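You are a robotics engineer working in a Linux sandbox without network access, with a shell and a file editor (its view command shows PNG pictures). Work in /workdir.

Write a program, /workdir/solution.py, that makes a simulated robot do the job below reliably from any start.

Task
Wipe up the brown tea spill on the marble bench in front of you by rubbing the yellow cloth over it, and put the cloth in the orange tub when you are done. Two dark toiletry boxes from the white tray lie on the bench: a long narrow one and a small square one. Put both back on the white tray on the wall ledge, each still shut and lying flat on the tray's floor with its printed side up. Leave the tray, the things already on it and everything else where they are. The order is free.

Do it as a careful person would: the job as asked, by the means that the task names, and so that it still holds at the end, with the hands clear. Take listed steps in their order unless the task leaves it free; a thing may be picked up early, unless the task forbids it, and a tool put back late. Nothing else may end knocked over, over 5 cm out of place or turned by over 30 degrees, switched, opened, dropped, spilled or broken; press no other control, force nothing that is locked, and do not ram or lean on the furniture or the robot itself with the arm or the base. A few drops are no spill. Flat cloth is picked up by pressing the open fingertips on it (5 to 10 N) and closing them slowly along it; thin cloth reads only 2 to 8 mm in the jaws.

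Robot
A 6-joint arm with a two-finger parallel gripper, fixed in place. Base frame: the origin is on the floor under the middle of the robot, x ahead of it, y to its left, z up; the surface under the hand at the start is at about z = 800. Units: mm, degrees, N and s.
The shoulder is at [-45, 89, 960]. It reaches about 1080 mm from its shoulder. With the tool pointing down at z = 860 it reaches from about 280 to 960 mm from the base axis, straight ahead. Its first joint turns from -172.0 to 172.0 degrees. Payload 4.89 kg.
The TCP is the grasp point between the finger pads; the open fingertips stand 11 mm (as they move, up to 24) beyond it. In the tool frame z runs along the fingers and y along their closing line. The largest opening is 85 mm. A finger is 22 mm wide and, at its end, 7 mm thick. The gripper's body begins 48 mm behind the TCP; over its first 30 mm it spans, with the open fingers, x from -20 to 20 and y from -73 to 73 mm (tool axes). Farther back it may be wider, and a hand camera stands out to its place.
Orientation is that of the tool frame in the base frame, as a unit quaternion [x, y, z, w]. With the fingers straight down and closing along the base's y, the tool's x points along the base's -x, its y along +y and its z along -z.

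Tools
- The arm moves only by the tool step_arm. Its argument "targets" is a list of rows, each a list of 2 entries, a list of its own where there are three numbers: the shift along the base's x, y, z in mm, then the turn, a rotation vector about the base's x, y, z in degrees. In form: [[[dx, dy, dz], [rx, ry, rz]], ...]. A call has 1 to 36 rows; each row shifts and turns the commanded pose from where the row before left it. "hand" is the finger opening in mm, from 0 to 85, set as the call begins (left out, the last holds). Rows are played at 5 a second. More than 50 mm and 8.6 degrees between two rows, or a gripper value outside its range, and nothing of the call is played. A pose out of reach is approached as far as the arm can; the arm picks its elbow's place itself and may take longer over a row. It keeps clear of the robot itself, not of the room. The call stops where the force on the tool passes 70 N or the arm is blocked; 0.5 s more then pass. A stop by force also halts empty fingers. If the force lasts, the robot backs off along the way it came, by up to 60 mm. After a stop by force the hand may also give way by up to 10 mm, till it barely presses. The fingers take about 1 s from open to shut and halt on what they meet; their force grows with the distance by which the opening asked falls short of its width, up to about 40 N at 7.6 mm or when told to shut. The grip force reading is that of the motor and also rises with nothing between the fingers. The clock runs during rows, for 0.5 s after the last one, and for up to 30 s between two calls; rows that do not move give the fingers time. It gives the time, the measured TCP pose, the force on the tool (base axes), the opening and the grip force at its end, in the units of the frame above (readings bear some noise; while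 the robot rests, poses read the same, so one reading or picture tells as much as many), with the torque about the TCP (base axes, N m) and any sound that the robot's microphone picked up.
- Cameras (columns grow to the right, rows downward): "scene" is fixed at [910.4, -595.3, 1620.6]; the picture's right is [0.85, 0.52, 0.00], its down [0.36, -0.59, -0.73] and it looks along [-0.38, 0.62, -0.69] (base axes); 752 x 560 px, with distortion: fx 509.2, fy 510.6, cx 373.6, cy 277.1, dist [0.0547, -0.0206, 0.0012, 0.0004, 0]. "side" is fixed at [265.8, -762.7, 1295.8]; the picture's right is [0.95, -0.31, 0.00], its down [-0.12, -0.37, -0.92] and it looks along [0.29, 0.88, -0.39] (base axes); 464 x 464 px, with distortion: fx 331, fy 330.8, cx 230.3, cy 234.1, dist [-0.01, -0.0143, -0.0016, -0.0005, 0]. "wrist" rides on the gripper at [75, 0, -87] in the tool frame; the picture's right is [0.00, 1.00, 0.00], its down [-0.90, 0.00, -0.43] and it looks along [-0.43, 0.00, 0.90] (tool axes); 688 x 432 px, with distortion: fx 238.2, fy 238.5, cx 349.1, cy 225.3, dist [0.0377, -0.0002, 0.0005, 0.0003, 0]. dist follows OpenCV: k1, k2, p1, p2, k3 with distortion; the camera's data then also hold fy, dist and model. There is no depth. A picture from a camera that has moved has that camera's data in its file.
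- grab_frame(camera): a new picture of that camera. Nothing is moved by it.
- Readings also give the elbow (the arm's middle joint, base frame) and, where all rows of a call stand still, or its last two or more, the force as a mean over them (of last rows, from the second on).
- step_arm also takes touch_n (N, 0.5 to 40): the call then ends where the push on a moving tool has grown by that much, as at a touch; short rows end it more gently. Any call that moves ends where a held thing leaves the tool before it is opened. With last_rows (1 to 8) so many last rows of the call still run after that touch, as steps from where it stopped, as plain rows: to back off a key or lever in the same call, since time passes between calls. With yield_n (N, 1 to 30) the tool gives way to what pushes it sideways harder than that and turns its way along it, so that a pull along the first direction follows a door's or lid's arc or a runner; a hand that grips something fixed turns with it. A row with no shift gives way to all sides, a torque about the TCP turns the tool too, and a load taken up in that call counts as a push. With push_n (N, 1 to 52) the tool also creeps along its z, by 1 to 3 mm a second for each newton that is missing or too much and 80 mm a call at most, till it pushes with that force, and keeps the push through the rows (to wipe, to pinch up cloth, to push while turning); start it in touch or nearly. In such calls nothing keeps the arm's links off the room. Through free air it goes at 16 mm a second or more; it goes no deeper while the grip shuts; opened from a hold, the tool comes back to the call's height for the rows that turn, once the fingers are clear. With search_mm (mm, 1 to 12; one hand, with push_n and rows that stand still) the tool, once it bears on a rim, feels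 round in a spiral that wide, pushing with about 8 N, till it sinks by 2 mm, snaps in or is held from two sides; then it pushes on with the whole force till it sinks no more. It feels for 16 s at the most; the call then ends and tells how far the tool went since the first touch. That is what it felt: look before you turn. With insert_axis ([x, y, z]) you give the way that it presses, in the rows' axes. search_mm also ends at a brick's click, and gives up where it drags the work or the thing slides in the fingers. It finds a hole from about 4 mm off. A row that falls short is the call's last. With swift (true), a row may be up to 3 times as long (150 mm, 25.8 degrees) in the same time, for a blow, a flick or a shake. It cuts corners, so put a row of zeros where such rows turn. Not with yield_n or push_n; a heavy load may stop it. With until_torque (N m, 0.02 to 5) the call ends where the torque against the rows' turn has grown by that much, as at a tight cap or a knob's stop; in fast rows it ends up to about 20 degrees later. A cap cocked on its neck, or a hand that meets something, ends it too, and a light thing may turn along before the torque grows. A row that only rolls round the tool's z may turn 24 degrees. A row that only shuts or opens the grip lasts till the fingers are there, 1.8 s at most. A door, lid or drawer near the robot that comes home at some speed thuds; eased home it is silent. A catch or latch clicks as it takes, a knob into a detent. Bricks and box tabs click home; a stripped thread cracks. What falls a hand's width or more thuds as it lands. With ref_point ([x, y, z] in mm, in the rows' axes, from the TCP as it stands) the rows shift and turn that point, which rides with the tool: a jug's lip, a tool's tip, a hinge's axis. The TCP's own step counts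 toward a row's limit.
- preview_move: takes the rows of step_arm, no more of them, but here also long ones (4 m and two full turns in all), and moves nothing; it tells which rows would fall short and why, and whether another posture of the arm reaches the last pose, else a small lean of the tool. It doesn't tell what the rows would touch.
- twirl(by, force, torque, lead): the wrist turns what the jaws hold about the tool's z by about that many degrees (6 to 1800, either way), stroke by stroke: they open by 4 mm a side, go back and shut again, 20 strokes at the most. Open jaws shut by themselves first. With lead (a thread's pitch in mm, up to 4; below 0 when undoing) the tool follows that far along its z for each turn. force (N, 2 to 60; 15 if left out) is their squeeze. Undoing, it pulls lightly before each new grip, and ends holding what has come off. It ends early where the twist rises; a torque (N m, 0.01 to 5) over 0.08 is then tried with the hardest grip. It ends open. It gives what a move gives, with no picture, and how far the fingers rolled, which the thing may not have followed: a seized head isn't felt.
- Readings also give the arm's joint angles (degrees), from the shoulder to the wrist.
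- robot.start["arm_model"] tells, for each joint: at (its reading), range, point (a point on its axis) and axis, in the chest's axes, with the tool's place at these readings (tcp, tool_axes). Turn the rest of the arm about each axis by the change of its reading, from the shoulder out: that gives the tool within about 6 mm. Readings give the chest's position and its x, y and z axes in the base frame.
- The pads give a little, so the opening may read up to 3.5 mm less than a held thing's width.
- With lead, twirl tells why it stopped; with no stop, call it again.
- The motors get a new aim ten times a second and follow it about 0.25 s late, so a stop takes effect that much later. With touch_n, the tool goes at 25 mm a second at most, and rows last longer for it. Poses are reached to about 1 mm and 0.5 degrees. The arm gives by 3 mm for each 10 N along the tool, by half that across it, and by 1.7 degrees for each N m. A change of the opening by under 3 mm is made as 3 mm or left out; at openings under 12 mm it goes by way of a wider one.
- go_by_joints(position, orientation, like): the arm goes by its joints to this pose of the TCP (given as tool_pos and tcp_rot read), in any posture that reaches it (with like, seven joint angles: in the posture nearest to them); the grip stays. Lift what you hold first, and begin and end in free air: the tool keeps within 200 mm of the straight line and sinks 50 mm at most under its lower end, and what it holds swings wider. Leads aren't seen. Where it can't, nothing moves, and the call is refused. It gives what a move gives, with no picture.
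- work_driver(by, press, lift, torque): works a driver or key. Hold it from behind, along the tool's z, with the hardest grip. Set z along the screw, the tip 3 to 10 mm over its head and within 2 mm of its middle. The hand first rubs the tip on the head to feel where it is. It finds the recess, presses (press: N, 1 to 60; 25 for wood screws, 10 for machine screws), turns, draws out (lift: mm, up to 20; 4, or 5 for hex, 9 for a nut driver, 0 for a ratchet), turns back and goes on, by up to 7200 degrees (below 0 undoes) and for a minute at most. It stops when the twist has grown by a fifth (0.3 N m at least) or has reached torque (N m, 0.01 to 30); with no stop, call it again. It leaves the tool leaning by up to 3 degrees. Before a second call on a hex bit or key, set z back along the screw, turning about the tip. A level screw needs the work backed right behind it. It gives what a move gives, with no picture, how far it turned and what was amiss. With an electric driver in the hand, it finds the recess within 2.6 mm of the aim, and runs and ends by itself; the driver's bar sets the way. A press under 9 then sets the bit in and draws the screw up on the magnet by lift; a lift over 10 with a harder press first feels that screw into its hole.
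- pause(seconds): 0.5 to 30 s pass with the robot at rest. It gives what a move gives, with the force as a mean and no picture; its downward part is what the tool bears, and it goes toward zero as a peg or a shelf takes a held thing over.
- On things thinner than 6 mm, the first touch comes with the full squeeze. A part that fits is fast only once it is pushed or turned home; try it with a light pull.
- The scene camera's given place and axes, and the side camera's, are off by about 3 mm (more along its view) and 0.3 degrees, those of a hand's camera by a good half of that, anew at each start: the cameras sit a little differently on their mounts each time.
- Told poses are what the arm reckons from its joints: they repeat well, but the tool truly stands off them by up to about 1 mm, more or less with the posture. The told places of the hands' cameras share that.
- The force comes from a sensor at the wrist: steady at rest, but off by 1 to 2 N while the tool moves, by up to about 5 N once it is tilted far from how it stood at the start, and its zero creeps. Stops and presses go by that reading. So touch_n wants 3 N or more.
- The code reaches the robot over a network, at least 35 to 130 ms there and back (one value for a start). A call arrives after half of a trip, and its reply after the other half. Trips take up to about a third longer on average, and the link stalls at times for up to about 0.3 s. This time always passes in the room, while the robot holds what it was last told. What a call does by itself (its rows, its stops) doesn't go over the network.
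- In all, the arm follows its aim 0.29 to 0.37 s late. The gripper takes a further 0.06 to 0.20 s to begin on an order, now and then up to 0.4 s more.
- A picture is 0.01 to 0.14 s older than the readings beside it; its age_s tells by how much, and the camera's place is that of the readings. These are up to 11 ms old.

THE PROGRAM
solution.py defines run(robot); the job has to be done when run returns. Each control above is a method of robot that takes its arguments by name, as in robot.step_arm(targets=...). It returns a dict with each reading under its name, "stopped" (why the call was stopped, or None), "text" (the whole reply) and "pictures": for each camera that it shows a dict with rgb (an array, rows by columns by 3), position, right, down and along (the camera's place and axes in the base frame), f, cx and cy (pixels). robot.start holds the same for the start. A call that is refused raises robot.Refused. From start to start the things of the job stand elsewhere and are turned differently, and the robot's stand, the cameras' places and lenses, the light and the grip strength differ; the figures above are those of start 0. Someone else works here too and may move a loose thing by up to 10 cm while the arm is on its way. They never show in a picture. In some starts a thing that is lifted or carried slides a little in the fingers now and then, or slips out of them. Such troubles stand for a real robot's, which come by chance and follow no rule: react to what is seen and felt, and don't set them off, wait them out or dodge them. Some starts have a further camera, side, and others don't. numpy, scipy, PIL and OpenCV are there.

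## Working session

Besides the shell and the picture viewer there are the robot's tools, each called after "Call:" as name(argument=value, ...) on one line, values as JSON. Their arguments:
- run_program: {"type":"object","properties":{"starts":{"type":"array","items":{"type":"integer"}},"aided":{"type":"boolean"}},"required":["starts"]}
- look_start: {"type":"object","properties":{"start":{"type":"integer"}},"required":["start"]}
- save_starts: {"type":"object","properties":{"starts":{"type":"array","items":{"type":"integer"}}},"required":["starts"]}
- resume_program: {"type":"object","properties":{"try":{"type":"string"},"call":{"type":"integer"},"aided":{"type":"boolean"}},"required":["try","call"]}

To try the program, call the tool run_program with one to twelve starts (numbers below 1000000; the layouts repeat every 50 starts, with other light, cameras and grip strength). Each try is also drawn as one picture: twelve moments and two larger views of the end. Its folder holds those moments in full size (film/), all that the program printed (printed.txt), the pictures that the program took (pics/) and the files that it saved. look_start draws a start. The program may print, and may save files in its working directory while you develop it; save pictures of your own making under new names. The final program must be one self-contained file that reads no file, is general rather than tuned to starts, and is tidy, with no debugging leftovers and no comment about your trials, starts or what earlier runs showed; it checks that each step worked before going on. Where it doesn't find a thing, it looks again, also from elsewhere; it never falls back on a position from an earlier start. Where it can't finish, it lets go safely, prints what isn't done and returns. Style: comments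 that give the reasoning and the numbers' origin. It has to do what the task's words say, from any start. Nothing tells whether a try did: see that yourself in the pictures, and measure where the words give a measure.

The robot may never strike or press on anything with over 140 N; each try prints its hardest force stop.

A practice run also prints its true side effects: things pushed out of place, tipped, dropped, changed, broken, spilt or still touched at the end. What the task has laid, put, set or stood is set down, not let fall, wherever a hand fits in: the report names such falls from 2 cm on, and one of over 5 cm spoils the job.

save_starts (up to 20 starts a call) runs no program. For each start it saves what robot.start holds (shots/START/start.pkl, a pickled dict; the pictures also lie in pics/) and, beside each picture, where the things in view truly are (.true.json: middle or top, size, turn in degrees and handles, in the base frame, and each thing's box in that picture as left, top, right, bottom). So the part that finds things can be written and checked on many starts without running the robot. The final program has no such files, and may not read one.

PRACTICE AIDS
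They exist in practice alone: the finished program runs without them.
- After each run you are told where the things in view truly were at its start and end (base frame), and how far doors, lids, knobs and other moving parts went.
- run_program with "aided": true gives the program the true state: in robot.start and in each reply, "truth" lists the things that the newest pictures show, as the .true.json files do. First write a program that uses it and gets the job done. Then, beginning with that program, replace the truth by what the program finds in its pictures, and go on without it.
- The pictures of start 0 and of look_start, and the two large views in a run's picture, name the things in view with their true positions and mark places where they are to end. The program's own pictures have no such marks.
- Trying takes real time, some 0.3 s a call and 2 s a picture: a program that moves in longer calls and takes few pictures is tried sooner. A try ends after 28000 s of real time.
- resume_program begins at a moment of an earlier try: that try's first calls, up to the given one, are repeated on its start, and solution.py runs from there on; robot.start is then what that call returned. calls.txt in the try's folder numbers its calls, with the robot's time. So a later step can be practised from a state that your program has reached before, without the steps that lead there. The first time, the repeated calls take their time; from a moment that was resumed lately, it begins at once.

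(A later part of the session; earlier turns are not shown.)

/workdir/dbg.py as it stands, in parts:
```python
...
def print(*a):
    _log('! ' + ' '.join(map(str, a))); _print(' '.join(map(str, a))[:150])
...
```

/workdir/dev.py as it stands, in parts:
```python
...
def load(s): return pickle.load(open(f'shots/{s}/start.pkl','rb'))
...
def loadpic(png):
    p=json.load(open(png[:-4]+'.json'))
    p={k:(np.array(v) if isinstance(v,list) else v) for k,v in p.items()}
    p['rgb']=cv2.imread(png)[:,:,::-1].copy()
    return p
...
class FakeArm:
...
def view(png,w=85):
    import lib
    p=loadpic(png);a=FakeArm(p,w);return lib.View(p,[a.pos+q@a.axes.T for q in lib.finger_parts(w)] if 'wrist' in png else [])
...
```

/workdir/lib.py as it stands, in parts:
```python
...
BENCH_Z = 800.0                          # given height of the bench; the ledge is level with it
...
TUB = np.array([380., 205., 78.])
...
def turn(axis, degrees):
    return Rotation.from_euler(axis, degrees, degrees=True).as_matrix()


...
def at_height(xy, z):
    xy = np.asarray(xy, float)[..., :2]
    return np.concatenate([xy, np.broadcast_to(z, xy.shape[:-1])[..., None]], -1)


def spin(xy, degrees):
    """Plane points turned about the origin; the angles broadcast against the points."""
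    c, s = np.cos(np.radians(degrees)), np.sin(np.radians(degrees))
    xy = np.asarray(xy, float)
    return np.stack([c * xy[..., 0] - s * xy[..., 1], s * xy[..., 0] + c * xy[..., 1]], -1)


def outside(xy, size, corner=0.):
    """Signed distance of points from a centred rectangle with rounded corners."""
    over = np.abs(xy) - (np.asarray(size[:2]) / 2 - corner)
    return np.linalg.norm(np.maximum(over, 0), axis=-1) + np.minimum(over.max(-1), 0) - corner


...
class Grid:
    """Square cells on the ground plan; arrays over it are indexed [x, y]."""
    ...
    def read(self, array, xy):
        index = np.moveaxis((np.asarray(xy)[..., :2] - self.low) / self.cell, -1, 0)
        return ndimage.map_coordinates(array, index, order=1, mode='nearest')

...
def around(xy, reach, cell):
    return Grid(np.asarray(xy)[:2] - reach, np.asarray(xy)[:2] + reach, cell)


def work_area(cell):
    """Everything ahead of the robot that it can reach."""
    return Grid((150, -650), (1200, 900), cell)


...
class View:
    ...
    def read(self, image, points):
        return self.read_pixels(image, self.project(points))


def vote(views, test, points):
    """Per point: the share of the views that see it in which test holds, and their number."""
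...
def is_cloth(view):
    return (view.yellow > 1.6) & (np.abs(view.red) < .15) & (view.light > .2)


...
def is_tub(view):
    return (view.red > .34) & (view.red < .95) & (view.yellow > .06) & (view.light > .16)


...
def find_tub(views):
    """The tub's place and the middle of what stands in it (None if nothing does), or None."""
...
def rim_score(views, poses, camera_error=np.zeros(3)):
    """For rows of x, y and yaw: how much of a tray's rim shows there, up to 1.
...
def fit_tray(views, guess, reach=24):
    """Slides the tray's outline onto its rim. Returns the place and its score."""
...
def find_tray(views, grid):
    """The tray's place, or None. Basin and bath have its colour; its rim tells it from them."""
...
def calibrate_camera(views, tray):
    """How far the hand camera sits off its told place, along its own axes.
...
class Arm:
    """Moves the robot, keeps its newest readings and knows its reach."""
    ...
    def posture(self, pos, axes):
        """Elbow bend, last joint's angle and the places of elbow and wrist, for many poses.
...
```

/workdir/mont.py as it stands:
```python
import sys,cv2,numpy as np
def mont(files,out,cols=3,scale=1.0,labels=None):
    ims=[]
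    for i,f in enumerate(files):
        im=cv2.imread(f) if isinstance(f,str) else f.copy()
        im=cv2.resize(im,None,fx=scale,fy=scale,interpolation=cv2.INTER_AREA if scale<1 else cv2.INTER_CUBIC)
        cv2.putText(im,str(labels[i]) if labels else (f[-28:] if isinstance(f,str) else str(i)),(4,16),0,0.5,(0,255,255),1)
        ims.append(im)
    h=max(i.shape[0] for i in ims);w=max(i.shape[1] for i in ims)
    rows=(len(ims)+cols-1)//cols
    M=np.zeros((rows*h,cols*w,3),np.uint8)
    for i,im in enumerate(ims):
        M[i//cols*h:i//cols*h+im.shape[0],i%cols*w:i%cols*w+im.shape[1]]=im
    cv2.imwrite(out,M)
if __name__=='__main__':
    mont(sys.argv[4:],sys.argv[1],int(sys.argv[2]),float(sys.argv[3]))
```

```bash
cd /workdir && cat src/50_job.py
```

```text
# ------------------------------------------------------------------------------- the job

CLUTTER_TOP = BENCH_Z + 150     # the measuring jug, 145 mm, is the tallest thing on the bench
BOTTLE_TOP = BENCH_Z + 255      # the spray bottle that stands in the tub
SURVEY_Z = BENCH_Z + 330        # the hand clears the bottle, and its camera sees across the bench
CARRY_Z = CLUTTER_TOP + 45      # fingertips and a held box end up to 30 mm under the TCP
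CLOTH_HANG = 105.               # how far the gathered cloth hangs under the TCP
HOVER = 45.                     # fingertips and a held box are then above the low things
PINCH_FORCE = 7.                # the middle of the 5 to 10 N given for flat cloth
RUB_FORCE = 10.                 # a hand's light press; the weakest grip still drags the cloth
TRIES = 6                       # a slip and a moved thing may use up two each


@dataclass
class Item:
    """Something to be picked up, and what is known of it."""
    name: str
    grip: float                 # the opening to ask for
    size: np.ndarray = None
    last_seen: np.ndarray = None
    laid: Place = None          # where it was set down, in the tray's frame


class Job:
    """The steps of the job. Each raises Trouble unless it sees that it has worked."""

    def __init__(self, robot):
        self.arm = Arm(robot)
        self.troubles = (Trouble, robot.Refused, ValueError)     # the last: a fit with no points
        self.cloth = Item('yellow cloth', 0.)
        # About 5 mm under their widths gives some 15 N; the full grip would crush the card.
        self.cartons = [Item('long box', 24., LONG_BOX), Item('square box', 48., SQUARE_BOX)]
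        self.views = []                       # the newest survey
        self.room = None                      # distance from the other things on the bench
        self.tub = self.bottle = self.spill = None
        self.tray, self.tray_lost = None, True
        self.tray_views = None                # close views, while they are up to date
        self.tray_things = None               # distance from what lay on the tray to begin with
        self.held = self.taken_from = None    # an Item, and the tool's pose when it was gripped
        self.hold = None                      # a held box, in the tool frame

    # ---- getting about

    def safe_height(self, goal):
        """The height at which the hand and its load clear everything on the way to a goal."""
        level = CARRY_Z + (CLOTH_HANG - 30 if self.held is self.cloth else 0)
        way = np.linspace(self.arm.pos[:2], goal[:2], 30)
        if self.tub is None or (self.bottle is not None      # 190: both their radii, and a margin
                                and np.linalg.norm(way - self.bottle, axis=1).min() < 190):
            level += BOTTLE_TOP - CLUTTER_TOP
        return level

    def travel(self, pos, axes, **options):
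        """Goes up over the clutter, across, and down to a pose."""
        arm, level = self.arm, self.safe_height(pos)
        if arm.pos[2] < level - 5:
            arm.go(arm.reachable(at_height(arm.pos, level), arm.axes), step=30)
        if pos[2] < level - 5:
            over = arm.reachable(at_height(pos, level), axes)
            if np.linalg.norm(over - arm.pos) > 5 or np.abs(axes - arm.axes).max() > .03:
                arm.go(over, axes, **options)
            # An empty hand goes down between things, so it feels its way.
            arm.go(pos, axes, step=25, **options, **({} if self.held else {'touch_n': 6}))
        else:
            arm.go(pos, axes, **options)

    def look(self, camera='wrist'):
        """A new picture, in which a held thing is masked out."""
        view = self.arm.look(camera)
        if self.held is self.cloth:
            view.usable[ndimage.binary_dilation(is_cloth(view), iterations=5)] = 0
        elif self.held:
            box = self.hold.to_base(corners(self.hold.size + 4))
            view.hide(self.arm.pos + box @ self.arm.axes.T)
        return view

    def look_down(self, xy, z, heading=0., lean=-10.):
        """A picture from above xy, or as near as the arm gets; the lean keeps the fingers aside."""
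        axes = attitude(heading, lean)
        pos = at_height(np.asarray(xy)[:2] - (axes @ CAMERA)[:2], z)
        self.travel(self.arm.reachable(pos, axes), axes, **({} if self.held else {'hand': 85}))
        return self.look()

    def survey(self, wide=False):
        """Looks over the bench from several places; wide takes others, over the ledge too.

        A picture spans about 1100 mm along y, so most points show from two of the stations.
        """
        stations = [(400, -220), (400, 120), (400, 460)]
        if wide:
            stations = [(330, -330), (330, 0), (330, 300), (330, 600),
                        (620, 380), (760, 130), (620, -50), (760, -230)]
        if self.arm.pos[1] > 120:
            stations.reverse()
        self.views = [self.look('scene')] + [self.look_down(xy, SURVEY_Z) for xy in stations]
        self.views.append(self.look('scene'))          # the arm hides other things by now
        self.tub, self.bottle = find_tub(self.views) or (None, None)
        self.room = self.room or room_on_bench(self.views, self.tub)

    def search(self, name, find):
        """What find sees in the survey; failing that in a new one, then in one from elsewhere."""
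        for wide in (None, False, True):
            if wide is not None:
                self.survey(wide)
            found = find(self.views) if self.views else None
            if found is not None:
                return found
        raise Missing(f'the {name} is nowhere to be seen')

    def lower_to_touch(self, pos, axes=None, step=3.):
        """Sinks towards pos; True if something was met on the way."""
        return not self.arm.move(pos, axes, step=step, touch_n=4)    # the sensor is off by 1 to 2

    def still_holding(self):
        """Empty jaws reach the opening asked for to about 1 mm, and do not squeeze."""
        return self.arm.opening > self.held.grip + 1.2 and self.arm.squeeze > 4

    def let_go(self):
        """Opens the jaws and lifts them clear."""
        self.arm.stay(4, hand=85 if self.held is self.cloth else self.held.size[1] + RELEASE_GAP)
        self.held.last_seen, self.held = self.arm.pos[:2], None
        self.arm.move(self.arm.pos + HOVER * UP, step=12)

    def free_hand(self):
        """After trouble: lifts the hand, and sets down what it still holds where that came from."""
        arm = self.arm
        for _ in range(3):
            arm.stay(2)                                    # the jaws get time to shut if empty
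            if self.held and not self.still_holding():
                self.held.last_seen, self.held = arm.pos[:2], None
            if arm.pos[2] < CLUTTER_TOP:
                arm.move(arm.pos + HOVER * UP, step=15)
            if not self.held:
                return
            pos, axes = self.taken_from
            try:
                self.travel(pos + HOVER * UP, axes)
                break
            except Trouble as trouble:
                print(f'taking the {self.held.name} back: {trouble}')
        self.lower_to_touch(at_height(arm.pos, pos[2] - 5))
        self.let_go()

    # ---- the cloth

    def over_bare_bench(self, place, opening):
        """Whether no other thing lies where the fingers, 22 by 7 mm each, would sweep."""
        return self.room(place.to_base(outline((opening + 14, 22), 10))).min() > 8

    def plan_pinch(self, view, cloth, size):
        """Place (the jaws shut along its own x), level and opening that take only the cloth."""
        yaw = cloth.yaw
        if self.tub and outside(self.tub.to_own(cloth.xy), TUB) < 120:
            # Within the hand's radius of the tub, the jaws shut along its wall: else they
            # might take hold of that.
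            own = self.tub.to_own(cloth.xy)
            across = (np.abs(own) - TUB[:2] / 2).argmax()
            own[across] = np.sign(own[across]) * (TUB[across] / 2 - 5)
            yaw = self.tub.yaw + 90 * (across == 0)
            on_rim = Place(self.tub.to_base(own), yaw), BENCH_Z + TUB[2], 60
            if cloth_covers(view, *on_rim):
                return on_rim
        # From the middle outwards: a wide pinch with both tips well on the cloth, else a narrow.
        spots = around((0, 0), 80, 8).xy.reshape(-1, 2)
        for spot, opening in itertools.product(sorted(spots, key=np.linalg.norm),
                                               (np.clip(size[0] - 35, 45, 85), 45)):
            place = Place(cloth.xy + spot, yaw)
            by_wall = self.tub and abs(outside(self.tub.to_own(place.xy), TUB)) < 26
            if (self.over_bare_bench(place, opening) and not by_wall
                    and cloth_covers(view, place, BENCH_Z, opening, .85)):
                return place, BENCH_Z, opening
        return Place(cloth.xy, yaw), BENCH_Z, 60           # it lies on something: see pinch

    def pinch(self, opening, pressed):
        """Shuts the jaws along the cloth, in steps so that they go slowly.

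        Pressed fingertips gather what lies under the cloth as well; unpressed, they skim it.
        """
        arm = self.arm
        tips = arm.pos + (10 - tip_length(opening)) * UP   # a touch dents it by about 10 mm
        for width in np.linspace(opening, 0, 5):
            if pressed:
                arm.stay(3 if width == opening else 2, push_n=PINCH_FORCE, hand=width)
            else:
                arm.move(tips + tip_length(width) * UP, step=2, hand=width)
        arm.stay(1)

    def take_cloth(self):
        """Pinches the cloth up, as near to its middle as may be."""
        arm = self.arm
        if self.cloth.last_seen is None:
            self.cloth.last_seen = self.search(self.cloth.name, find_cloth)[0].xy
        view = self.look_down(self.cloth.last_seen, SURVEY_Z - 30)
        found = find_cloth([view])
        if found is None:
            self.cloth.last_seen, self.views = None, []
            raise Trouble('the cloth is not where it was last seen')
        self.cloth.last_seen = found[0].xy
        place, level, opening = self.plan_pinch(view, *found)
        DEBUG('pinch', found, place, level, opening)
        axes = arm.facing(place)
        above = arm.reachable(at_height(place.xy, level + 85), axes)
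        self.travel(above, axes, hand=opening)
        if not cloth_covers(self.look(), Place(above[:2], place.yaw), level, opening):
            raise Trouble('the cloth has moved')
        arm.move(at_height(above, BENCH_Z + 5), axes, touch_n=5)
        if arm.pos[2] > level + 60:                        # crumpled, it stands 45 mm high
            raise Trouble('the fingers met something above the cloth')
        self.pinch(opening, self.over_bare_bench(place, opening))
        self.held, self.taken_from = self.cloth, (arm.pos, axes)
        if arm.opening > 30:                               # its gathered layers read about 20 mm
            self.let_go()
            raise Trouble('the jaws caught more than the cloth')
        arm.go(above + 40 * UP, axes, step=20)
        if not self.still_holding():
            raise Trouble('the cloth did not come up')

    def rub(self, spots, crosswise):
        """Rubs over the spots in overlapping strokes along y, or along x."""
        arm, axes = self.arm, attitude()
        order = slice(None, None, -1 if crosswise else 1)
        low, high = spots.min(0)[order], spots.max(0)[order]
        # The cloth is pressed down over some 30 mm, under the fingertips.
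        lanes = np.linspace(low[0], high[0], int((high[0] - low[0]) / 22) + 2)
        ends = [low[1] - 15, high[1] + 15]                 # it turns round beyond the tea
        way = [arm.reachable(at_height(np.array([lane, end])[order], BENCH_Z + 35), axes)
               for i, lane in enumerate(lanes) for end in ends[::(-1) ** i]]
        if arm.pos[2] > BENCH_Z + 60:
            self.travel(at_height(way[0], BENCH_Z + 75), axes)
            if not self.lower_to_touch(at_height(way[0], BENCH_Z + 15), axes, step=10):
                raise Trouble('the bench was not felt under the cloth')
            arm.stay(3, push_n=RUB_FORCE)
        rows = []
        for start, end in zip([arm.pos] + way, way):
            stroke = at_height(end - start, 0)
            count = int(np.linalg.norm(stroke) / 15) + 1                  # up to 75 mm/s
            rows += [(stroke / count, np.zeros(3))] * count
        if not arm.play(rows, push_n=RUB_FORCE) or not self.still_holding():
            raise Trouble(f'the rubbing was cut short ({arm.stopped})')

    def tea_left(self):
        """Points of the spill and its surroundings that still show tea, or were not seen."""
        middle = self.spill.mean(0)
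        grid = around(middle, np.ptp(self.spill, axis=0) / 2 + 40, 2)
        # Two views, since the lamp's glare may hide a patch in one.
        views = [self.look_down(middle + (0, side), CLUTTER_TOP + 120, lean=0)
                 for side in (-70, 70)]
        share, count = vote(views, is_tea, at_height(grid.xy, BENCH_Z))
        away = KDTree(self.spill).query(grid.xy)[0]
        # Tea may have been smeared out by a stroke's width.
        left = ((share > .4) & (away < 35)) | ((count == 0) & (away < 3))
        return grid.xy[ndimage.binary_opening(left)]

    def wipe(self):
        """Rubs until no tea shows, and ends holding the cloth."""
        if self.spill is None:
            self.spill = self.search('spill', find_spill)
        if not self.held:
            self.take_cloth()
        spots = self.spill
        for _ in range(3):
            for crosswise in (False, True, False):         # crosswise too, to leave no streaks
                self.rub(spots, crosswise)
            spots = self.tea_left()
            DEBUG('tea left', len(spots))
            if not len(spots):
                return
        raise Trouble('some tea still shows')

    def cloth_in_tub(self):
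        """Whether the cloth shows inside the tub's rim, and nowhere on or beyond it."""
        view = self.look_down(self.cloth.last_seen, SURVEY_Z - 30)
        grid = around(self.cloth.last_seen, 250, 4)
        cloth = vote([view], is_cloth, at_height(grid.xy, BENCH_Z + TUB[2]))[0] > .5
        inside = outside(self.tub.to_own(grid.xy[cloth]), TUB) < -8        # the rim's width
        DEBUG('cloth in tub', inside.sum() * 16, len(inside) * 16)
        return inside.sum() * grid.cell ** 2 > 2000 and inside.mean() > .93

    def stow_cloth(self):
        """Lays the cloth on the floor of the tub, unless it has already slipped in there."""
        arm = self.arm
        self.tub, self.bottle = self.search('tub', find_tub)
        if not self.held:
            if self.cloth.last_seen is not None and self.cloth_in_tub():
                return
            self.take_cloth()
        if outside(self.tub.to_own(arm.pos), TUB) > 150:       # the wet cloth is kept off things
            stop = bare_way(self.room, arm.pos[:2], self.tub.xy)
            self.travel(arm.reachable(at_height(stop, self.safe_height(stop)), arm.axes), arm.axes)
        for _ in range(3):
            # The half away from the bottle; 55 mm leaves the spread cloth inside the tub's floor.
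            end = 0 if self.bottle is None else -np.sign(self.tub.to_own(self.bottle)[0])
            spot = Place(self.tub.to_base([55 * end, 0]), self.tub.yaw)
            axes = arm.facing(spot)
            over = at_height(spot.xy, BENCH_Z + TUB[2] + CLOTH_HANG + 40)
            self.travel(arm.reachable(over, axes), axes)
            found = find_tub([self.look(), self.look('scene')])
            DEBUG('tub', self.tub, self.bottle, found)
            if found and np.linalg.norm(found[0].xy - self.tub.xy) < 30:   # the room to spare
                break
            self.views = []
            self.tub, self.bottle = self.search('tub', find_tub)
        else:
            raise Trouble('the tub is not where it was last seen')
        arm.go(at_height(spot.xy, BENCH_Z + TUB[2] + 35), axes, step=25)
        arm.move(at_height(spot.xy, BENCH_Z + 32), axes, touch_n=3)        # tips at its floor
        if arm.pos[2] > BENCH_Z + TUB[2]:
            raise Trouble('something is in the way in the tub')
        self.let_go()
        if not self.cloth_in_tub():
            raise Trouble('the cloth does not lie inside the tub')

    # ---- the tray and the boxes

    def note_tray(self, place):
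        """The tray looks the same from both ends; its frame keeps to the end it had."""
        if self.tray is not None:
            place.yaw = self.tray.yaw + wrap(place.yaw - self.tray.yaw, 180)
        self.tray = place

    def inspect_tray(self):
        """Takes close views of the tray; the first also tell what lay on it to begin with."""
        if self.tray_lost:
            self.note_tray(self.search('tray', lambda views: find_tray(views, work_area(5))))
        # From four sides, with the hand turned different ways: see calibrate_camera.
        stations = [((-90, 50), -60, 0), ((-150, 150), 0, 5),
                    ((-150, -150), 0, 5), ((-90, -50), 60, 0)]
        if self.arm.angles()[0] > 0:
            stations.reverse()
        views = [self.look_down(self.tray.xy + offset, CLUTTER_TOP + 130, heading, lean)
                 for offset, heading, lean in stations]
        found, error, score = find_tray(views, around(self.tray.xy, 320, 5)), np.zeros(3), 0
        if found is not None:
            if self.tray_things is None:
                error = calibrate_camera(views, found)
            for view in views:
                view.position += error @ view.axes
            found, score = fit_tray(views, found, 6)
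        DEBUG('tray at', found, round(score, 2), error)
        self.tray_lost = score < .65                   # the two long sides alone give up to .6
        if self.tray_lost:
            self.views, self.tray_views = [], None
            raise Trouble('the tray does not show clearly')
        self.note_tray(found)
        self.tray_views = views
        if self.tray_things is None:
            self.arm.camera_error, self.tray_things = error, room_on_tray(views, self.tray)

    def on_tray(self, box):
        return outside(self.tray.to_own(box.middle), TRAY) < 0

    def find_box(self, views, carton, grid):
        """The carton as a Box, or None. What belongs on the tray is not taken for it."""
        def allowed(xy):
            return self.tray_things(self.tray.to_own(xy)) > 3

        close = [view for view in views if view.position[2] < SURVEY_Z + 150]      # the hand's
        best, found = .5, None                # half of its ends and of its sides have to show
        for guess in box_guesses(views, carton.size, grid, allowed, 5):
            box, shares = fit_box(close, guess, (20, 20, 5, 2, 2, 15))
            DEBUG('box', carton.name, box.middle, round(box.yaw), round(box.tilt), np.array(shares)) if min(shares) > .3 else 0
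            if min(shares) > best and allowed(box.middle[None])[0] and shows_print(close, box):
                best, found = min(shares), box
        return found

    def locate(self, carton):
        """Looks at a carton from four places. Returns it and the obstacles round it."""
        if carton.last_seen is None:
            carton.last_seen = self.search(
                carton.name, lambda views: self.find_box(views, carton, work_area(3))).middle[:2]
        views = [self.look_down(carton.last_seen + offset, SURVEY_Z - 20)
                 for offset in ((20, 140), (-80, 45), (80, -45), (-20, -140))]
        box = self.find_box(views, carton, around(carton.last_seen, 300, 3))
        if box is None:
            carton.last_seen, self.views = None, []
            raise Trouble('it is not where it was last seen')
        carton.last_seen = box.middle[:2]
        base = box.middle[2] - box.size[2] / 2
        level = TRAY_FLOOR_Z if self.on_tray(box) else BENCH_Z
        if base < level + 5:                  # within the views' error: it lies flat on that level
            base = level
            box = Box(at_height(box.middle, level + box.size[2] / 2), turn('z', box.yaw), box.size)
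        # Obstacles are upper edges, plain things that every view shows there, and the wall.
        low = at_height(around(box.middle, 130, 4).xy, base + 16)
        points = np.vstack([skyline(views, box.middle)[::3],
                            low[vote(views, is_thing, low)[0] > .9],
                            at_height(low[low[..., 0] > wall_x(self.tray)], SURVEY_Z)])
        DEBUG('skyline', points)
        return box, points[(box.distance(points) > 12) & (points[:, 2] > base + 15)]

    def take_box(self, carton, box, grip):
        """Grips the carton across its width, after a last look from close by, and lifts it."""
        arm = self.arm
        pos, axes = grip_pose(box, *grip)
        self.travel(pos + HOVER * UP, axes, hand=box.size[1] + APPROACH_GAP)
        seen, shares = fit_box([self.look()], box, (10, 10, .3, .5, .5, 8))
        DEBUG('hover', seen.middle - box.middle, round(seen.yaw - box.yaw, 1), np.array(shares))
        # Up to 8 mm it still lies between the open jaws; a finger may hide some of its edges.
        if min(shares) < .4 or np.linalg.norm((seen.middle - box.middle)[:2]) > 8:
            raise Trouble('it has moved')
        seen.middle[2] = box.middle[2]                 # a single view does not tell heights
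        pos, axes = grip_pose(seen, *grip)
        if self.lower_to_touch(pos, axes, step=5) and arm.pos[2] > pos[2] + 5:
            raise Trouble('the fingers met something beside it')
        arm.stay(4, hand=carton.grip)
        self.held, self.taken_from = carton, (arm.pos, arm.axes)
        self.hold = Box(grip_offset(box.size, grip[1]), attitude(0, grip[1]).T, box.size)
        if not self.still_holding() or abs(arm.opening - box.size[1]) > 5:     # the pads give 3.5
            self.let_go()
            raise Trouble('the jaws did not close on it')
        arm.go(pos + HOVER * UP, step=15)

    def plan_for(self, carton, box=None):
        """Layings for a carton, by lean; box is where it lies, if it is not yet in the hand."""
        waiting = [other.size for other in self.cartons if other is not carton and not other.laid]
        return plan_layings(self.arm, carton.size, self.tray,
                            room_on_tray(self.tray_views, self.tray, box), *waiting)

    def approach_tray(self, laying):
        """Brings the held box over its spot. False if the tray seems to have moved."""
        pos, axes = laying_pose(self.tray, laying, self.hold)
        views = []
        for stop in (self.arm.reachable(at_height(pos, CARRY_Z), axes), pos + HOVER * UP):
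            self.travel(stop, axes)
            views.append(self.look())
        DEBUG('approach', [[round(fit_tray([v], self.tray, r)[1], 2) for r in (4, 100)] for v in views])
        return all(tray_in_place(view, self.tray) for view in views)

    def lay_box(self, carton, laying, lean):
        """Sets the held box down by touch, which also takes up a downward slide in the fingers."""
        if not self.approach_tray(laying):
            self.inspect_tray()
            laying = self.plan_for(carton).get(lean)
            if laying is None:
                raise Trouble('no room for it is left within reach')
            self.approach_tray(laying)        # the four close views count for more than these
        self.tray_views = None
        pos, axes = laying_pose(self.tray, laying, self.hold)
        touched = self.lower_to_touch(pos - 10 * UP, axes)
        DEBUG('touch', round(self.arm.pos[2] - pos[2], 1))
        if not self.still_holding():
            raise Trouble('it slipped out of the fingers')
        if not touched or self.arm.pos[2] > pos[2] + carton.size[2]:
            raise Trouble('the floor of the tray was not felt under it')
        self.let_go()
        carton.laid = laying.place

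    def lies_well(self, carton, place):
        """Whether the newest views show it there, flat on the tray's floor and printed side up."""
        guess = Box(at_height(self.tray.to_base(place.xy), TRAY_FLOOR_Z + carton.size[2] / 2),
                    turn('z', self.tray.yaw + place.yaw), carton.size)
        box, shares = fit_box(self.tray_views, guess, (10, 10, 4, 3, 3, 8), (8, 5, 3))
        inside = -outside(self.tray.to_own(box.corners()), TRAY, TRAY_CORNER).max()
        raised = box.corners()[:, 2].max() - TRAY_FLOOR_Z - carton.size[2]
        DEBUG('lies', carton.name, box.middle, box.middle - guess.middle, round(box.tilt), np.array(shares), round(inside), round(raised))
        # The rim is about 8 mm wide, and would raise a box by 13.
        well = (min(shares) > .4 and inside > 5 and raised < 8
                and shows_print(self.tray_views, box))
        carton.laid = place if well else None
        return well

    def return_box(self, carton):
        """Brings a carton to the tray, unless it already lies well there."""
        if self.tray_views is None:
            self.inspect_tray()
        if carton.laid and self.lies_well(carton, carton.laid):
            return
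        box, obstacles = self.locate(carton)
        if self.on_tray(box) and self.lies_well(
                carton, Place(self.tray.to_own(box.middle), box.yaw - self.tray.yaw)):
            return
        plans = self.plan_for(carton, box)
        grip = plan_grip(self.arm, box, obstacles, plans)
        DEBUG('plan', grip, plans[grip[1]])
        self.take_box(carton, box, grip)
        self.tray_views = None
        self.lay_box(carton, plans[grip[1]], grip[1])
        self.inspect_tray()
        if not self.lies_well(carton, carton.laid):
            raise Trouble('it does not lie flat on the floor of the tray')

    # ---- the whole

    def attempt(self, aim, step, *arguments):
        """Runs a step, and again after trouble. True once it has worked."""
        for _ in range(TRIES):
            try:
                step(*arguments)
                return True
            except self.troubles as trouble:
                print(f'{aim}: {trouble}')
                hopeless = isinstance(trouble, Missing)
            try:
                self.free_hand()
            except self.troubles as trouble:
                print(f'freeing the hand: {trouble}')
            if hopeless:
                break
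        return False


def run(robot):
    job = Job(robot)
    steps = [('wiping up the tea', job.wipe), ('putting the cloth in the tub', job.stow_cloth)]
    # The first box comes up once more, to see that laying the second has left it in place.
    steps += [(f'laying the {carton.name} on the tray', job.return_box, carton)
              for carton in job.cartons + job.cartons[:1]]
    done = {aim: job.attempt(aim, *step) for aim, *step in steps}
    undone = [aim for aim, worked in done.items() if not worked]
    print('Not done: ' + '; '.join(undone) if undone else 'All done.')
```

```bash
cd /workdir && ls runs/020_start30 runs/020_start30/pics | head -150 | grep -v json | tr '\n' ' '; echo; cut -c1-150 runs/020_start30/calls.txt | sed -n 30,60p; cat runs/020_start30/printed.txt | head
```

```text
runs/020_start30: calls.txt film film.png pics printed.txt solution.py  runs/020_start30/pics: 000_scene.png 000_side.png 000_wrist.png 001_scene.png 003_wrist.png 006_wrist.png 008_wrist.png 009_scene.png 011_wrist.png 016_wrist.png 047_wrist.png 050_wrist.png 056_wrist.png 057_scene.png 058_scene.png 062_wrist.png 065_wrist.png 067_wrist.png 068_scene.png 073_wrist.png 074_scene.png 075_scene.png 079_wrist.png 082_wrist.png 084_wrist.png 085_scene.png 090_wrist.png 091_scene.png 092_scene.png 096_wrist.png 099_wrist.png 101_wrist.png 102_scene.png 113_wrist.png 115_wrist.png 119_wrist.png 134_wrist.png 135_scene.png 136_scene.png 140_wrist.png 142_wrist.png 144_wrist.png 145_scene.png 149_wrist.png 150_scene.png 151_scene.png 155_wrist.png 157_wrist.png 159_wrist.png 160_scene.png 164_wrist.png 165_scene.png 166_scene.png 170_wrist.png 172_wrist.png 174_wrist.png 175_scene.png 185_wrist.png 187_wrist.png 190_wrist.png 205_wrist.png 206_scene.png 207_scene.png 211_wrist.png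 213_wrist.png 215_wrist.png 216_scene.png 220_wrist.png 221_scene.png 222_scene.png 
30 72.4 s step_arm
31 80.3 s step_arm
32 86.0 s step_arm
33 88.3 s step_arm
34 89.8 s step_arm
35 89.8 s grab_frame
36 91.3 s step_arm
37 91.3 s grab_frame
38 94.5 s step_arm
39 95.9 s step_arm
40 98.3 s step_arm
41 100.4 s step_arm
42 100.4 s grab_frame
43 100.5 s grab_frame
44 101.0 s grab_frame
45 102.9 s step_arm
46 105.2 s step_arm
47 106.3 s step_arm
48 106.3 s grab_frame
49 108.8 s step_arm
50 108.9 s grab_frame
51 111.4 s step_arm
52 111.4 s grab_frame
53 111.5 s grab_frame
54 113.6 s step_arm
55 117.5 s step_arm
56 119.8 s step_arm
57 119.9 s grab_frame
58 119.9 s grab_frame
59 120.5 s grab_frame
60 122.4 s step_arm
putting the cloth in the tub: the tub is not where it was last seen
putting the cloth in the tub: the tub is not where it was last seen
putting the cloth in the tub: the tub is not where it was last seen
putting the cloth in the tub: the tub is not where it was last seen
putting the cloth in the tub: the tub is not where it was last seen
putting the cloth in the tub: the tub is not where it was last seen
Not done: putting the cloth in the tub
```

```bash
cd /workdir && R=runs/020_start30/pics; python mont.py v/a.png 2 1 $R/056_wrist.png $R/057_scene.png $R/065_wrist.png $R/067_wrist.png
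```

```text
(no output)
```

View /workdir/v/a.png

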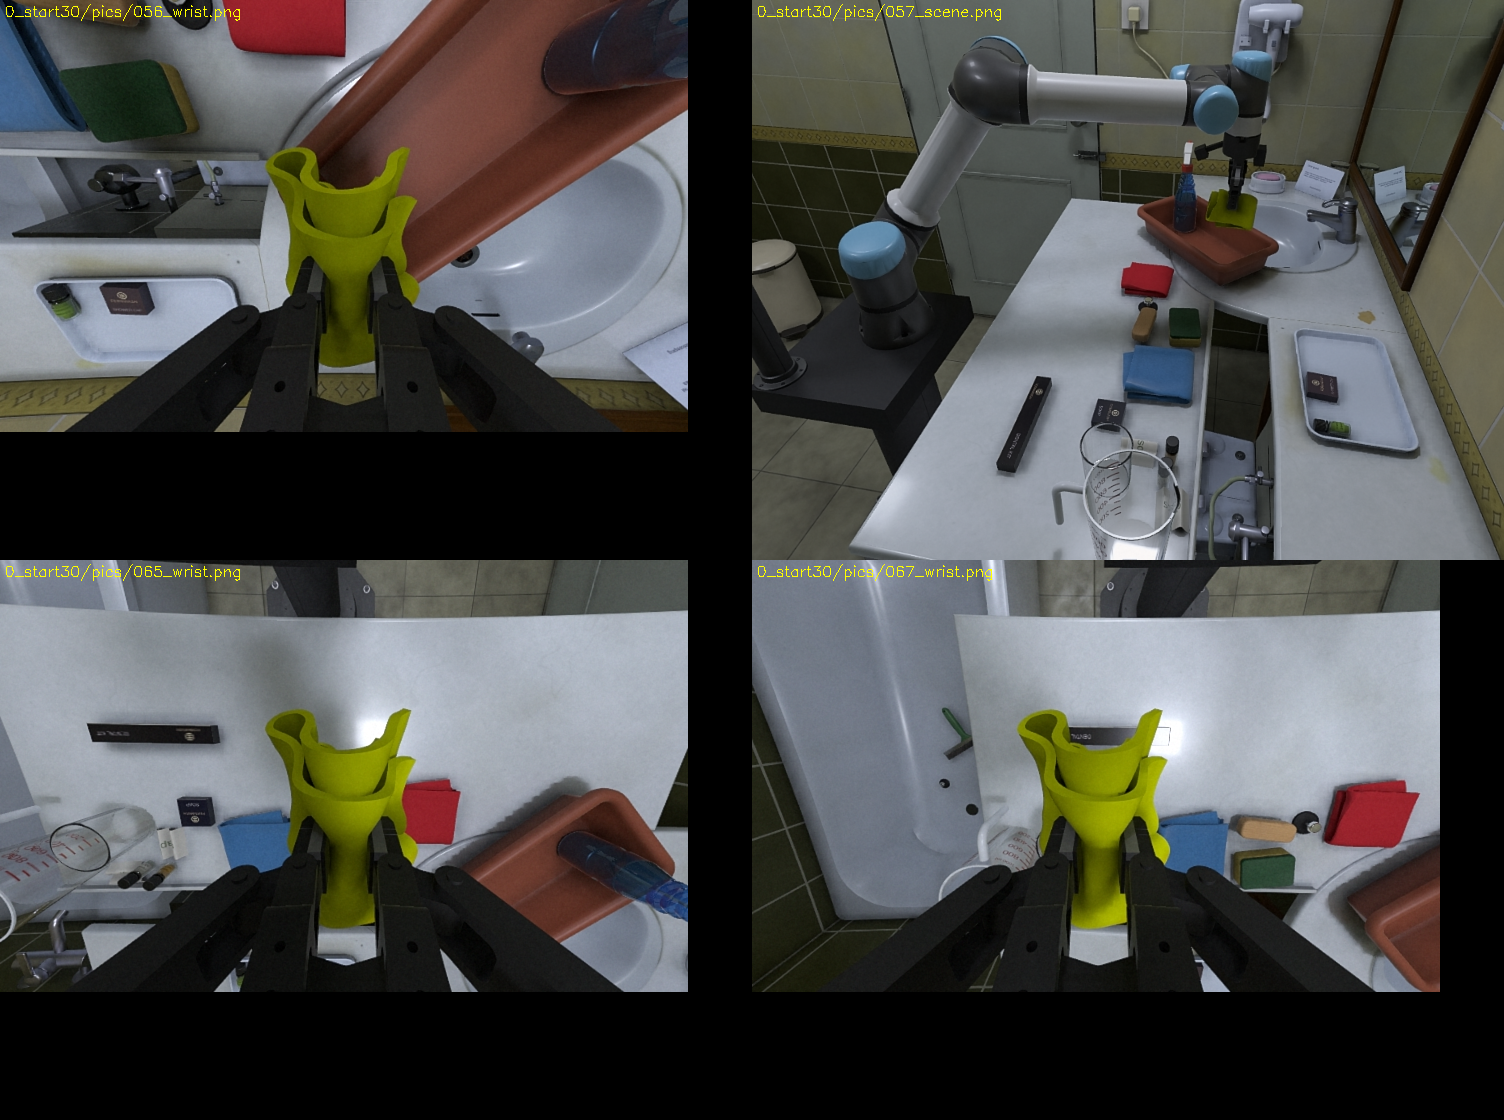

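```bash
cd /workdir && ls shots | tr '\n' ' '; cat > ttub.py <<'E'
import sys,glob,numpy as np,lib,dev,pickle,json
from lib import *
class FR:
    def __init__(s): s.start=pickle.load(open('shots/0/start.pkl','rb'))
    def grab_frame(s,camera): return {'pictures':{camera:s.pic}}
fr=FR();arm=Arm(fr)
def look(png,wristpng,w=85,cloth=False):
    a=dev.FakeArm(dev.loadpic(wristpng),w);arm.pos,arm.axes,arm.opening=a.pos,a.axes,w
    j=arm.posture(arm.pos,arm.axes)[2]
    arm.elbow=j[0]
    fr.pic=dev.loadpic(png)
    v=arm.look('wrist' if 'wrist' in png else 'scene')
    if cloth: v.usable[ndimage.binary_dilation(is_cloth(v), iterations=5)] = 0
    return v
def first_survey(R):
    fs=sorted(glob.glob(R+'/pics/*.png'));w0=R+'/pics/000_wrist.png';fs=[f for f in fs if '/000_' not in f][:5]
    return [look(fs[0],w0)]+[look(f,f) for f in fs[1:4]]+[look(fs[4],fs[3])]
def over(R):
    fs=sorted(glob.glob(R+'/pics/*.png'));fs=[f for f in fs if '/000_' not in f][5:]
    i=[k for k,f in enumerate(fs) if 'scene' in f][0]
    return [look(fs[i-1],fs[i-1],20,True),look(fs[i],fs[i-1],20,True)]
if __name__=='__main__':
    np.set_printoptions(precision=0,suppress=True)
    for R in sys.argv[1:]:
        a=find_tub(first_survey(R));b=find_tub(over(R))
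        print(R,a and (a[0].xy,int(a[0].yaw),a[1]),b and (b[0].xy,int(b[0].yaw),b[1]))
E
python ttub.py runs/020_* runs/019_* | sed 's/array//g'
```

```text
0 1 10 11 12 13 14 15 16 17 18 19 2 20 21 22 23 24 25 26 27 28 29 3 4 5 6 7 8 9 runs/020_start30 (([755, 375]), 90, ([785., 452.])) (([700, 430]), 135, ([644., 509.]))
runs/020_start31 (([640, 490]), 132, ([595., 597.])) (([645, 490]), 132, ([612., 553.]))
runs/020_start32 (([690, 495]), 132, ([621., 580.])) (([695, 490]), 132, ([646., 534.]))
runs/020_start33 (([640, 495]), 132, ([573., 575.])) (([640, 495]), 132, ([593., 542.]))
runs/020_start34 (([630, 495]), 135, ([561., 577.])) (([635, 490]), 135, ([576., 568.]))
runs/020_start35 (([695, 540]), 135, ([625., 629.])) (([695, 540]), 135, ([638., 630.]))
runs/020_start36 (([640, 540]), 132, ([587., 650.])) (([640, 540]), 132, ([607., 609.]))
runs/020_start37 (([645, 540]), 132, ([575., 623.])) (([645, 540]), 132, ([601., 585.]))
runs/020_start38 (([625, 435]), 135, ([557., 524.])) (([635, 435]), 132, ([574., 521.]))
runs/020_start39 (([650, 495]), 132, ([602., 598.])) (([645, 495]), 132, ([620., 548.]))
runs/019_start113 (([635, 475]), 132, ([577., 570.])) (([640, 475]), 132, ([590., 559.]))
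runs/019_start114 (([650, 440]), 135, ([595., 550.])) (([645, 445]), 132, ([607., 518.]))
runs/019_start121 (([635, 540]), 132, ([581., 647.])) (([635, 540]), 132, ([591., 625.]))
runs/019_start124 (([635, 500]), 132, ([573., 594.])) (([640, 495]), 132, ([598., 535.]))
```

```bash
cd /workdir && cat > t1.py <<'E'
from ttub import *
import cv2
rows=[]
for R in ['runs/020_start30','runs/020_start38']:
    vs=first_survey(R);grid=Grid((350,100),(1100,850),3);ims=[]
    P=at_height(grid.xy,BENCH_Z+TUB[2])
    for v in vs:
        rgb,seen=v.read(v.rgb,P);t,_=v.read(is_tub(v),P)
        im=np.clip(rgb[...,::-1]*170,0,255).astype(np.uint8);im[~seen]//=4
        im[(t>.5)&seen,1]=220
        ims.append(im)
    s,c=vote(vs,is_tub,P);im=np.dstack([s*255,s*255,np.where(c>0,s*255,90)]).astype(np.uint8);ims.append(im)
    rows.append(np.hstack(ims))
cv2.imwrite('v/a.png',np.vstack(rows))
E
python t1.py
```

```text
(no output)
```

View /workdir/v/a.png

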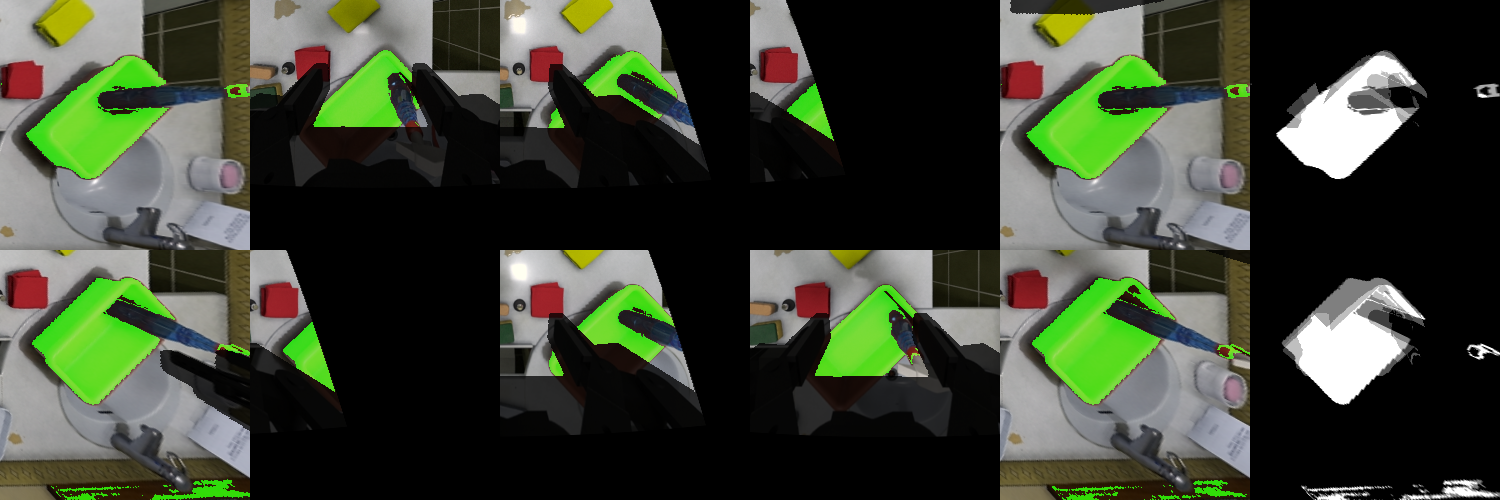

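```bash
cd /workdir && cat > t1.py <<'E'
from ttub import *
import cv2
np.set_printoptions(precision=2,suppress=True,linewidth=160)
for R in ['runs/020_start30','runs/020_start38']:
    vs=first_survey(R);grid=work_area(5);size=TUB
    share,count=vote(vs,is_tub,at_height(grid.xy,BENCH_Z+TUB[2]))
    inner,outer=np.where(count > 0, share, .3), 1 - share ** 2
    offsets = around((0, 0), np.ceil((np.hypot(*size[:2]) / 2 + 20) / grid.cell) * grid.cell, grid.cell).xy[1:, 1:]
    print(offsets.shape,inner.min(),inner.max(),outer.min(),outer.max())
    for yaw in (84,87,90,93,129,132,135,138):
        away = outside(spin(offsets, -yaw), size)
        parts = ((inner, away < -2), (outer, (away > 3) & (away < 16)))
        f=[cv2.filter2D(np.float32(image), -1, np.float32(part / part.sum()),borderType=cv2.BORDER_CONSTANT) for image, part in parts]
        s=f[0]*f[1];p=np.unravel_index(s.argmax(),s.shape);print(yaw,grid.xy[p],s[p],f[0][p],f[1][p])
    cv2.imwrite('v/b%s.png'%R[-2:],cv2.resize(np.uint8(np.hstack([inner,outer])*255),None,fx=2,fy=2))
E
python t1.py
```

```text
(95, 95, 2) 0.0 1.0 0.0 1.0
84 [755 375] 0.6025131 0.7146656 0.84307
87 [755 370] 0.6020377 0.7141013 0.8430705
90 [755 375] 0.6064414 0.7080135 0.8565393
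93 [755 375] 0.5954232 0.71222407 0.8360055
129 [710 385] 0.5573652 0.82039356 0.67938757
132 [725 400] 0.57491684 0.8107023 0.709159
135 [730 400] 0.5694538 0.79166436 0.71931213
138 [700 430] 0.55708605 0.8073573 0.6900118
(95, 95, 2) 0.0 1.0 0.0 1.0
84 [650 385] 0.59890884 0.71821326 0.8338872
87 [655 395] 0.59490216 0.7179295 0.82863593
90 [655 380] 0.6036389 0.7121824 0.8475903
93 [660 380] 0.5801915 0.7143386 0.81220794
129 [630 435] 0.6504659 0.797749 0.81537664
132 [625 435] 0.67778283 0.8100441 0.8367234
135 [625 435] 0.6831485 0.8077501 0.8457424
138 [625 435] 0.6784736 0.8069306 0.84080786
```

View /workdir/v/b30.png

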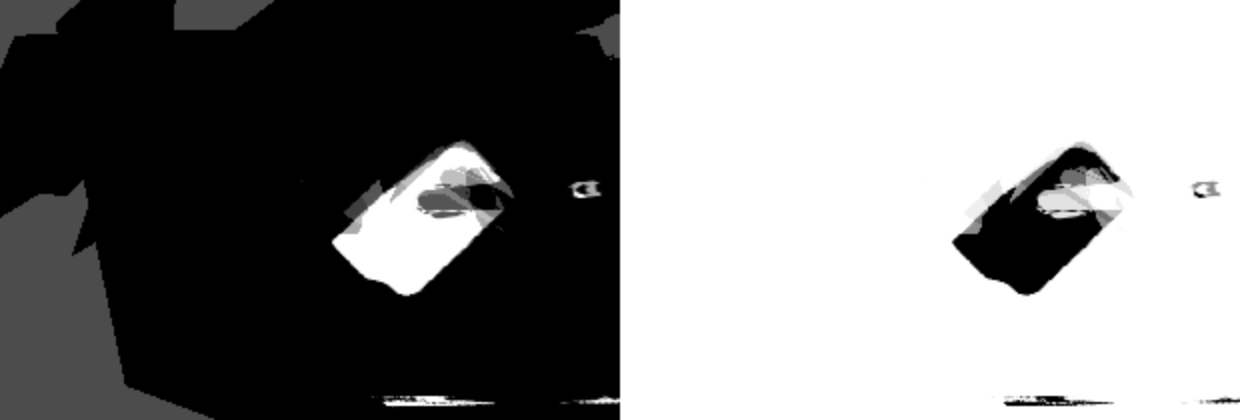

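```bash
cd /workdir && R=runs/020_start35/pics; ls $R | grep png | sed -n 15,45p | tr '\n' ' '; fs=$(ls $R/*.png | sed -n '16,19p;27,30p'); python mont.py v/a.png 4 0.62 $fs
```

```text
066_wrist.png 068_wrist.png 071_wrist.png 073_wrist.png 075_wrist.png 076_scene.png 078_wrist.png 080_wrist.png 083_wrist.png 084_scene.png 086_wrist.png 089_wrist.png 091_wrist.png 093_wrist.png 098_wrist.png 106_wrist.png 109_wrist.png 117_wrist.png 122_wrist.png 126_wrist.png 131_wrist.png 133_scene.png 136_wrist.png 138_wrist.png 140_wrist.png 141_scene.png 144_wrist.png 148_wrist.png 153_wrist.png 157_wrist.png 159_scene.png 
```

View /workdir/v/a.png

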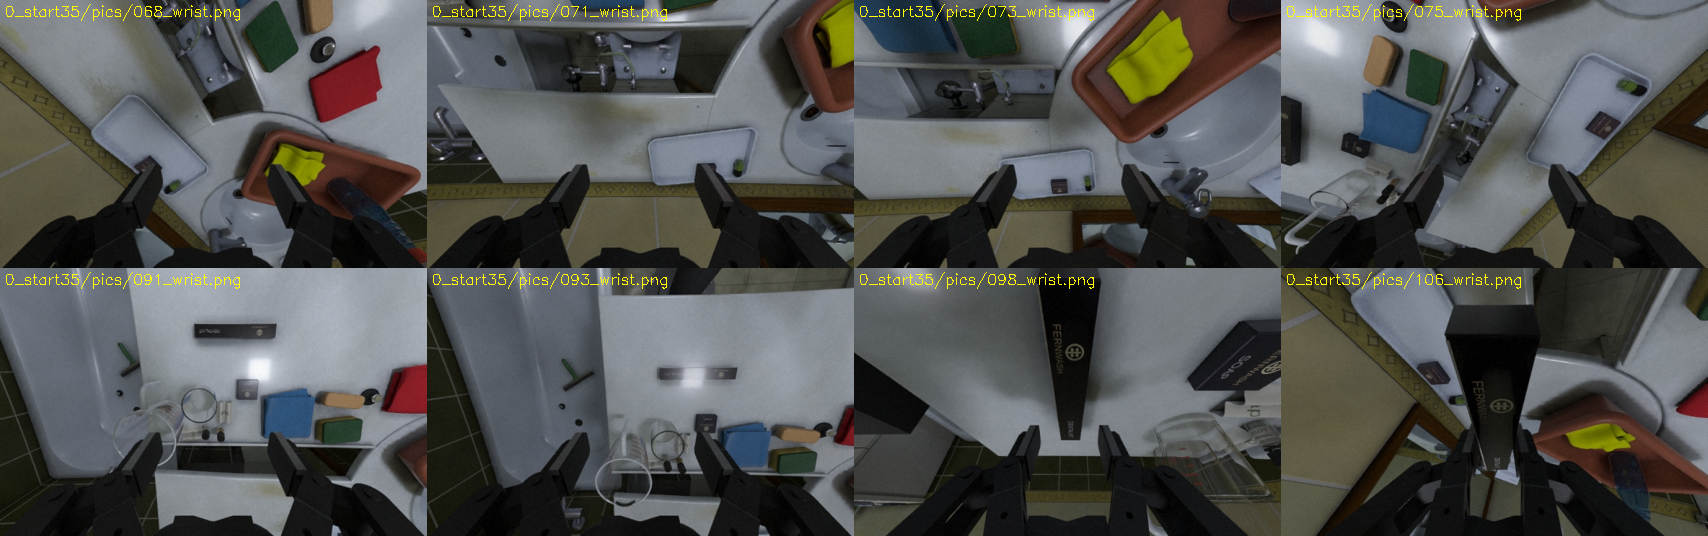

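```bash
cd /workdir && cat > ttray.py <<'E'
import sys,glob,numpy as np,lib,dev
from lib import *
def heading(f):
    a=dev.FakeArm(dev.loadpic(f));h=Rotation.from_matrix(a.axes @ turn('y', 180)).as_euler('ZXY', True);return h[0],a.pos[2]
def inspections(R):
    fs=sorted(glob.glob(R+'/pics/*wrist.png'));H=[heading(f) for f in fs];out=[]
    for i in range(len(fs)-3):
        h=np.array(H[i:i+4])
        if np.abs(np.abs(h[:,0])-[60,0,0,60]).max()<3 and np.abs(h[:,1]-1080).max()<12: out.append(fs[i:i+4])
    return out
def one(R):
    txt=R[5:];err=None
    for fs in inspections(R)[:5]:
        vs=[dev.view(f) for f in fs]
        if err is not None:
            for v in vs: v.position+=err@v.axes
        t=find_tray(vs,Grid((650,-500),(1300,650),5))
        if t is None: txt+=' None';continue
        if err is None:
            err=calibrate_camera(vs,t)
            for v in vs: v.position+=err@v.axes
            txt+=f' {t.xy.round()} {t.yaw:.0f} err {err.round(1)}'
        t,s=fit_tray(vs,t,6)
        txt+=f' | {s:.2f}'+(' '+str([round(float(rim_score([v],np.array([[*t.xy,t.yaw]]))[0]),2) for v in vs]) if s<.7 else '')
    return txt
if __name__=='__main__':
    from multiprocessing import Pool
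    cv2.setNumThreads(1)
    with Pool(4) as p:
        for t in p.map(one,sys.argv[1:]): print(t)
E
nproc; time python ttray.py runs/020_* runs/019_*
```

```text
2
020_start30 [998.  -0.] 90 err [0.8 2.1 3. ] | 0.92 | 0.91 | 0.91
020_start31 [944. 110.] 91 err [ 1.4  1.3 -0.6] | 0.93 | 0.94 | 0.95
020_start32 [998.  66.] 49 err [2.4 1.5 0.8] | 0.91 | 0.92 | 0.93
020_start33 [934.  88.] 105 err [-3.4  1.5 -1.4] | 0.91 | 0.92 | 0.92
020_start34 [952. -81.] -2 err [ 2.2  1.2 -1.7] | 0.86 | 0.87 | 0.89
020_start35 [1044.  280.] 98 err [1.  1.2 0.6] | 0.87 | 0.89 None | 0.87 | 0.88
020_start36 [940.  44.] 57 err [ 0.   1.5 -2.5] | 0.91 | 0.92 | 0.93
020_start37 [908. -20.] 73 err [ 1.4 -0.2 -2.3] | 0.88 | 0.87 | 0.88
020_start38 [967.  50.] 76 err [0.5 0.4 2.3] | 0.89 | 0.89 | 0.90
020_start39 [918. -80.] 119 err [ 1.4 -0.8  0.4] | 0.88 | 0.87 | 0.88
019_start113 [919.  76.] 68 err [ 0.2  0.9 -0.1] | 0.90 | 0.88 | 0.90
019_start114 [947. -38.] 59 err [-2.2  0.9 -1.7] | 0.87 | 0.87 | 0.86
019_start121 [933. 116.] 165 err [-0.4  0.7 -1.2] | 0.90 | 0.90 | 0.90
019_start124 [936. -44.] 119 err [-0.6 -0.2 -0.5] | 0.85 | 0.87 | 0.88
real	0m25.351s
user	0m46.215s
sys	0m2.886s
```

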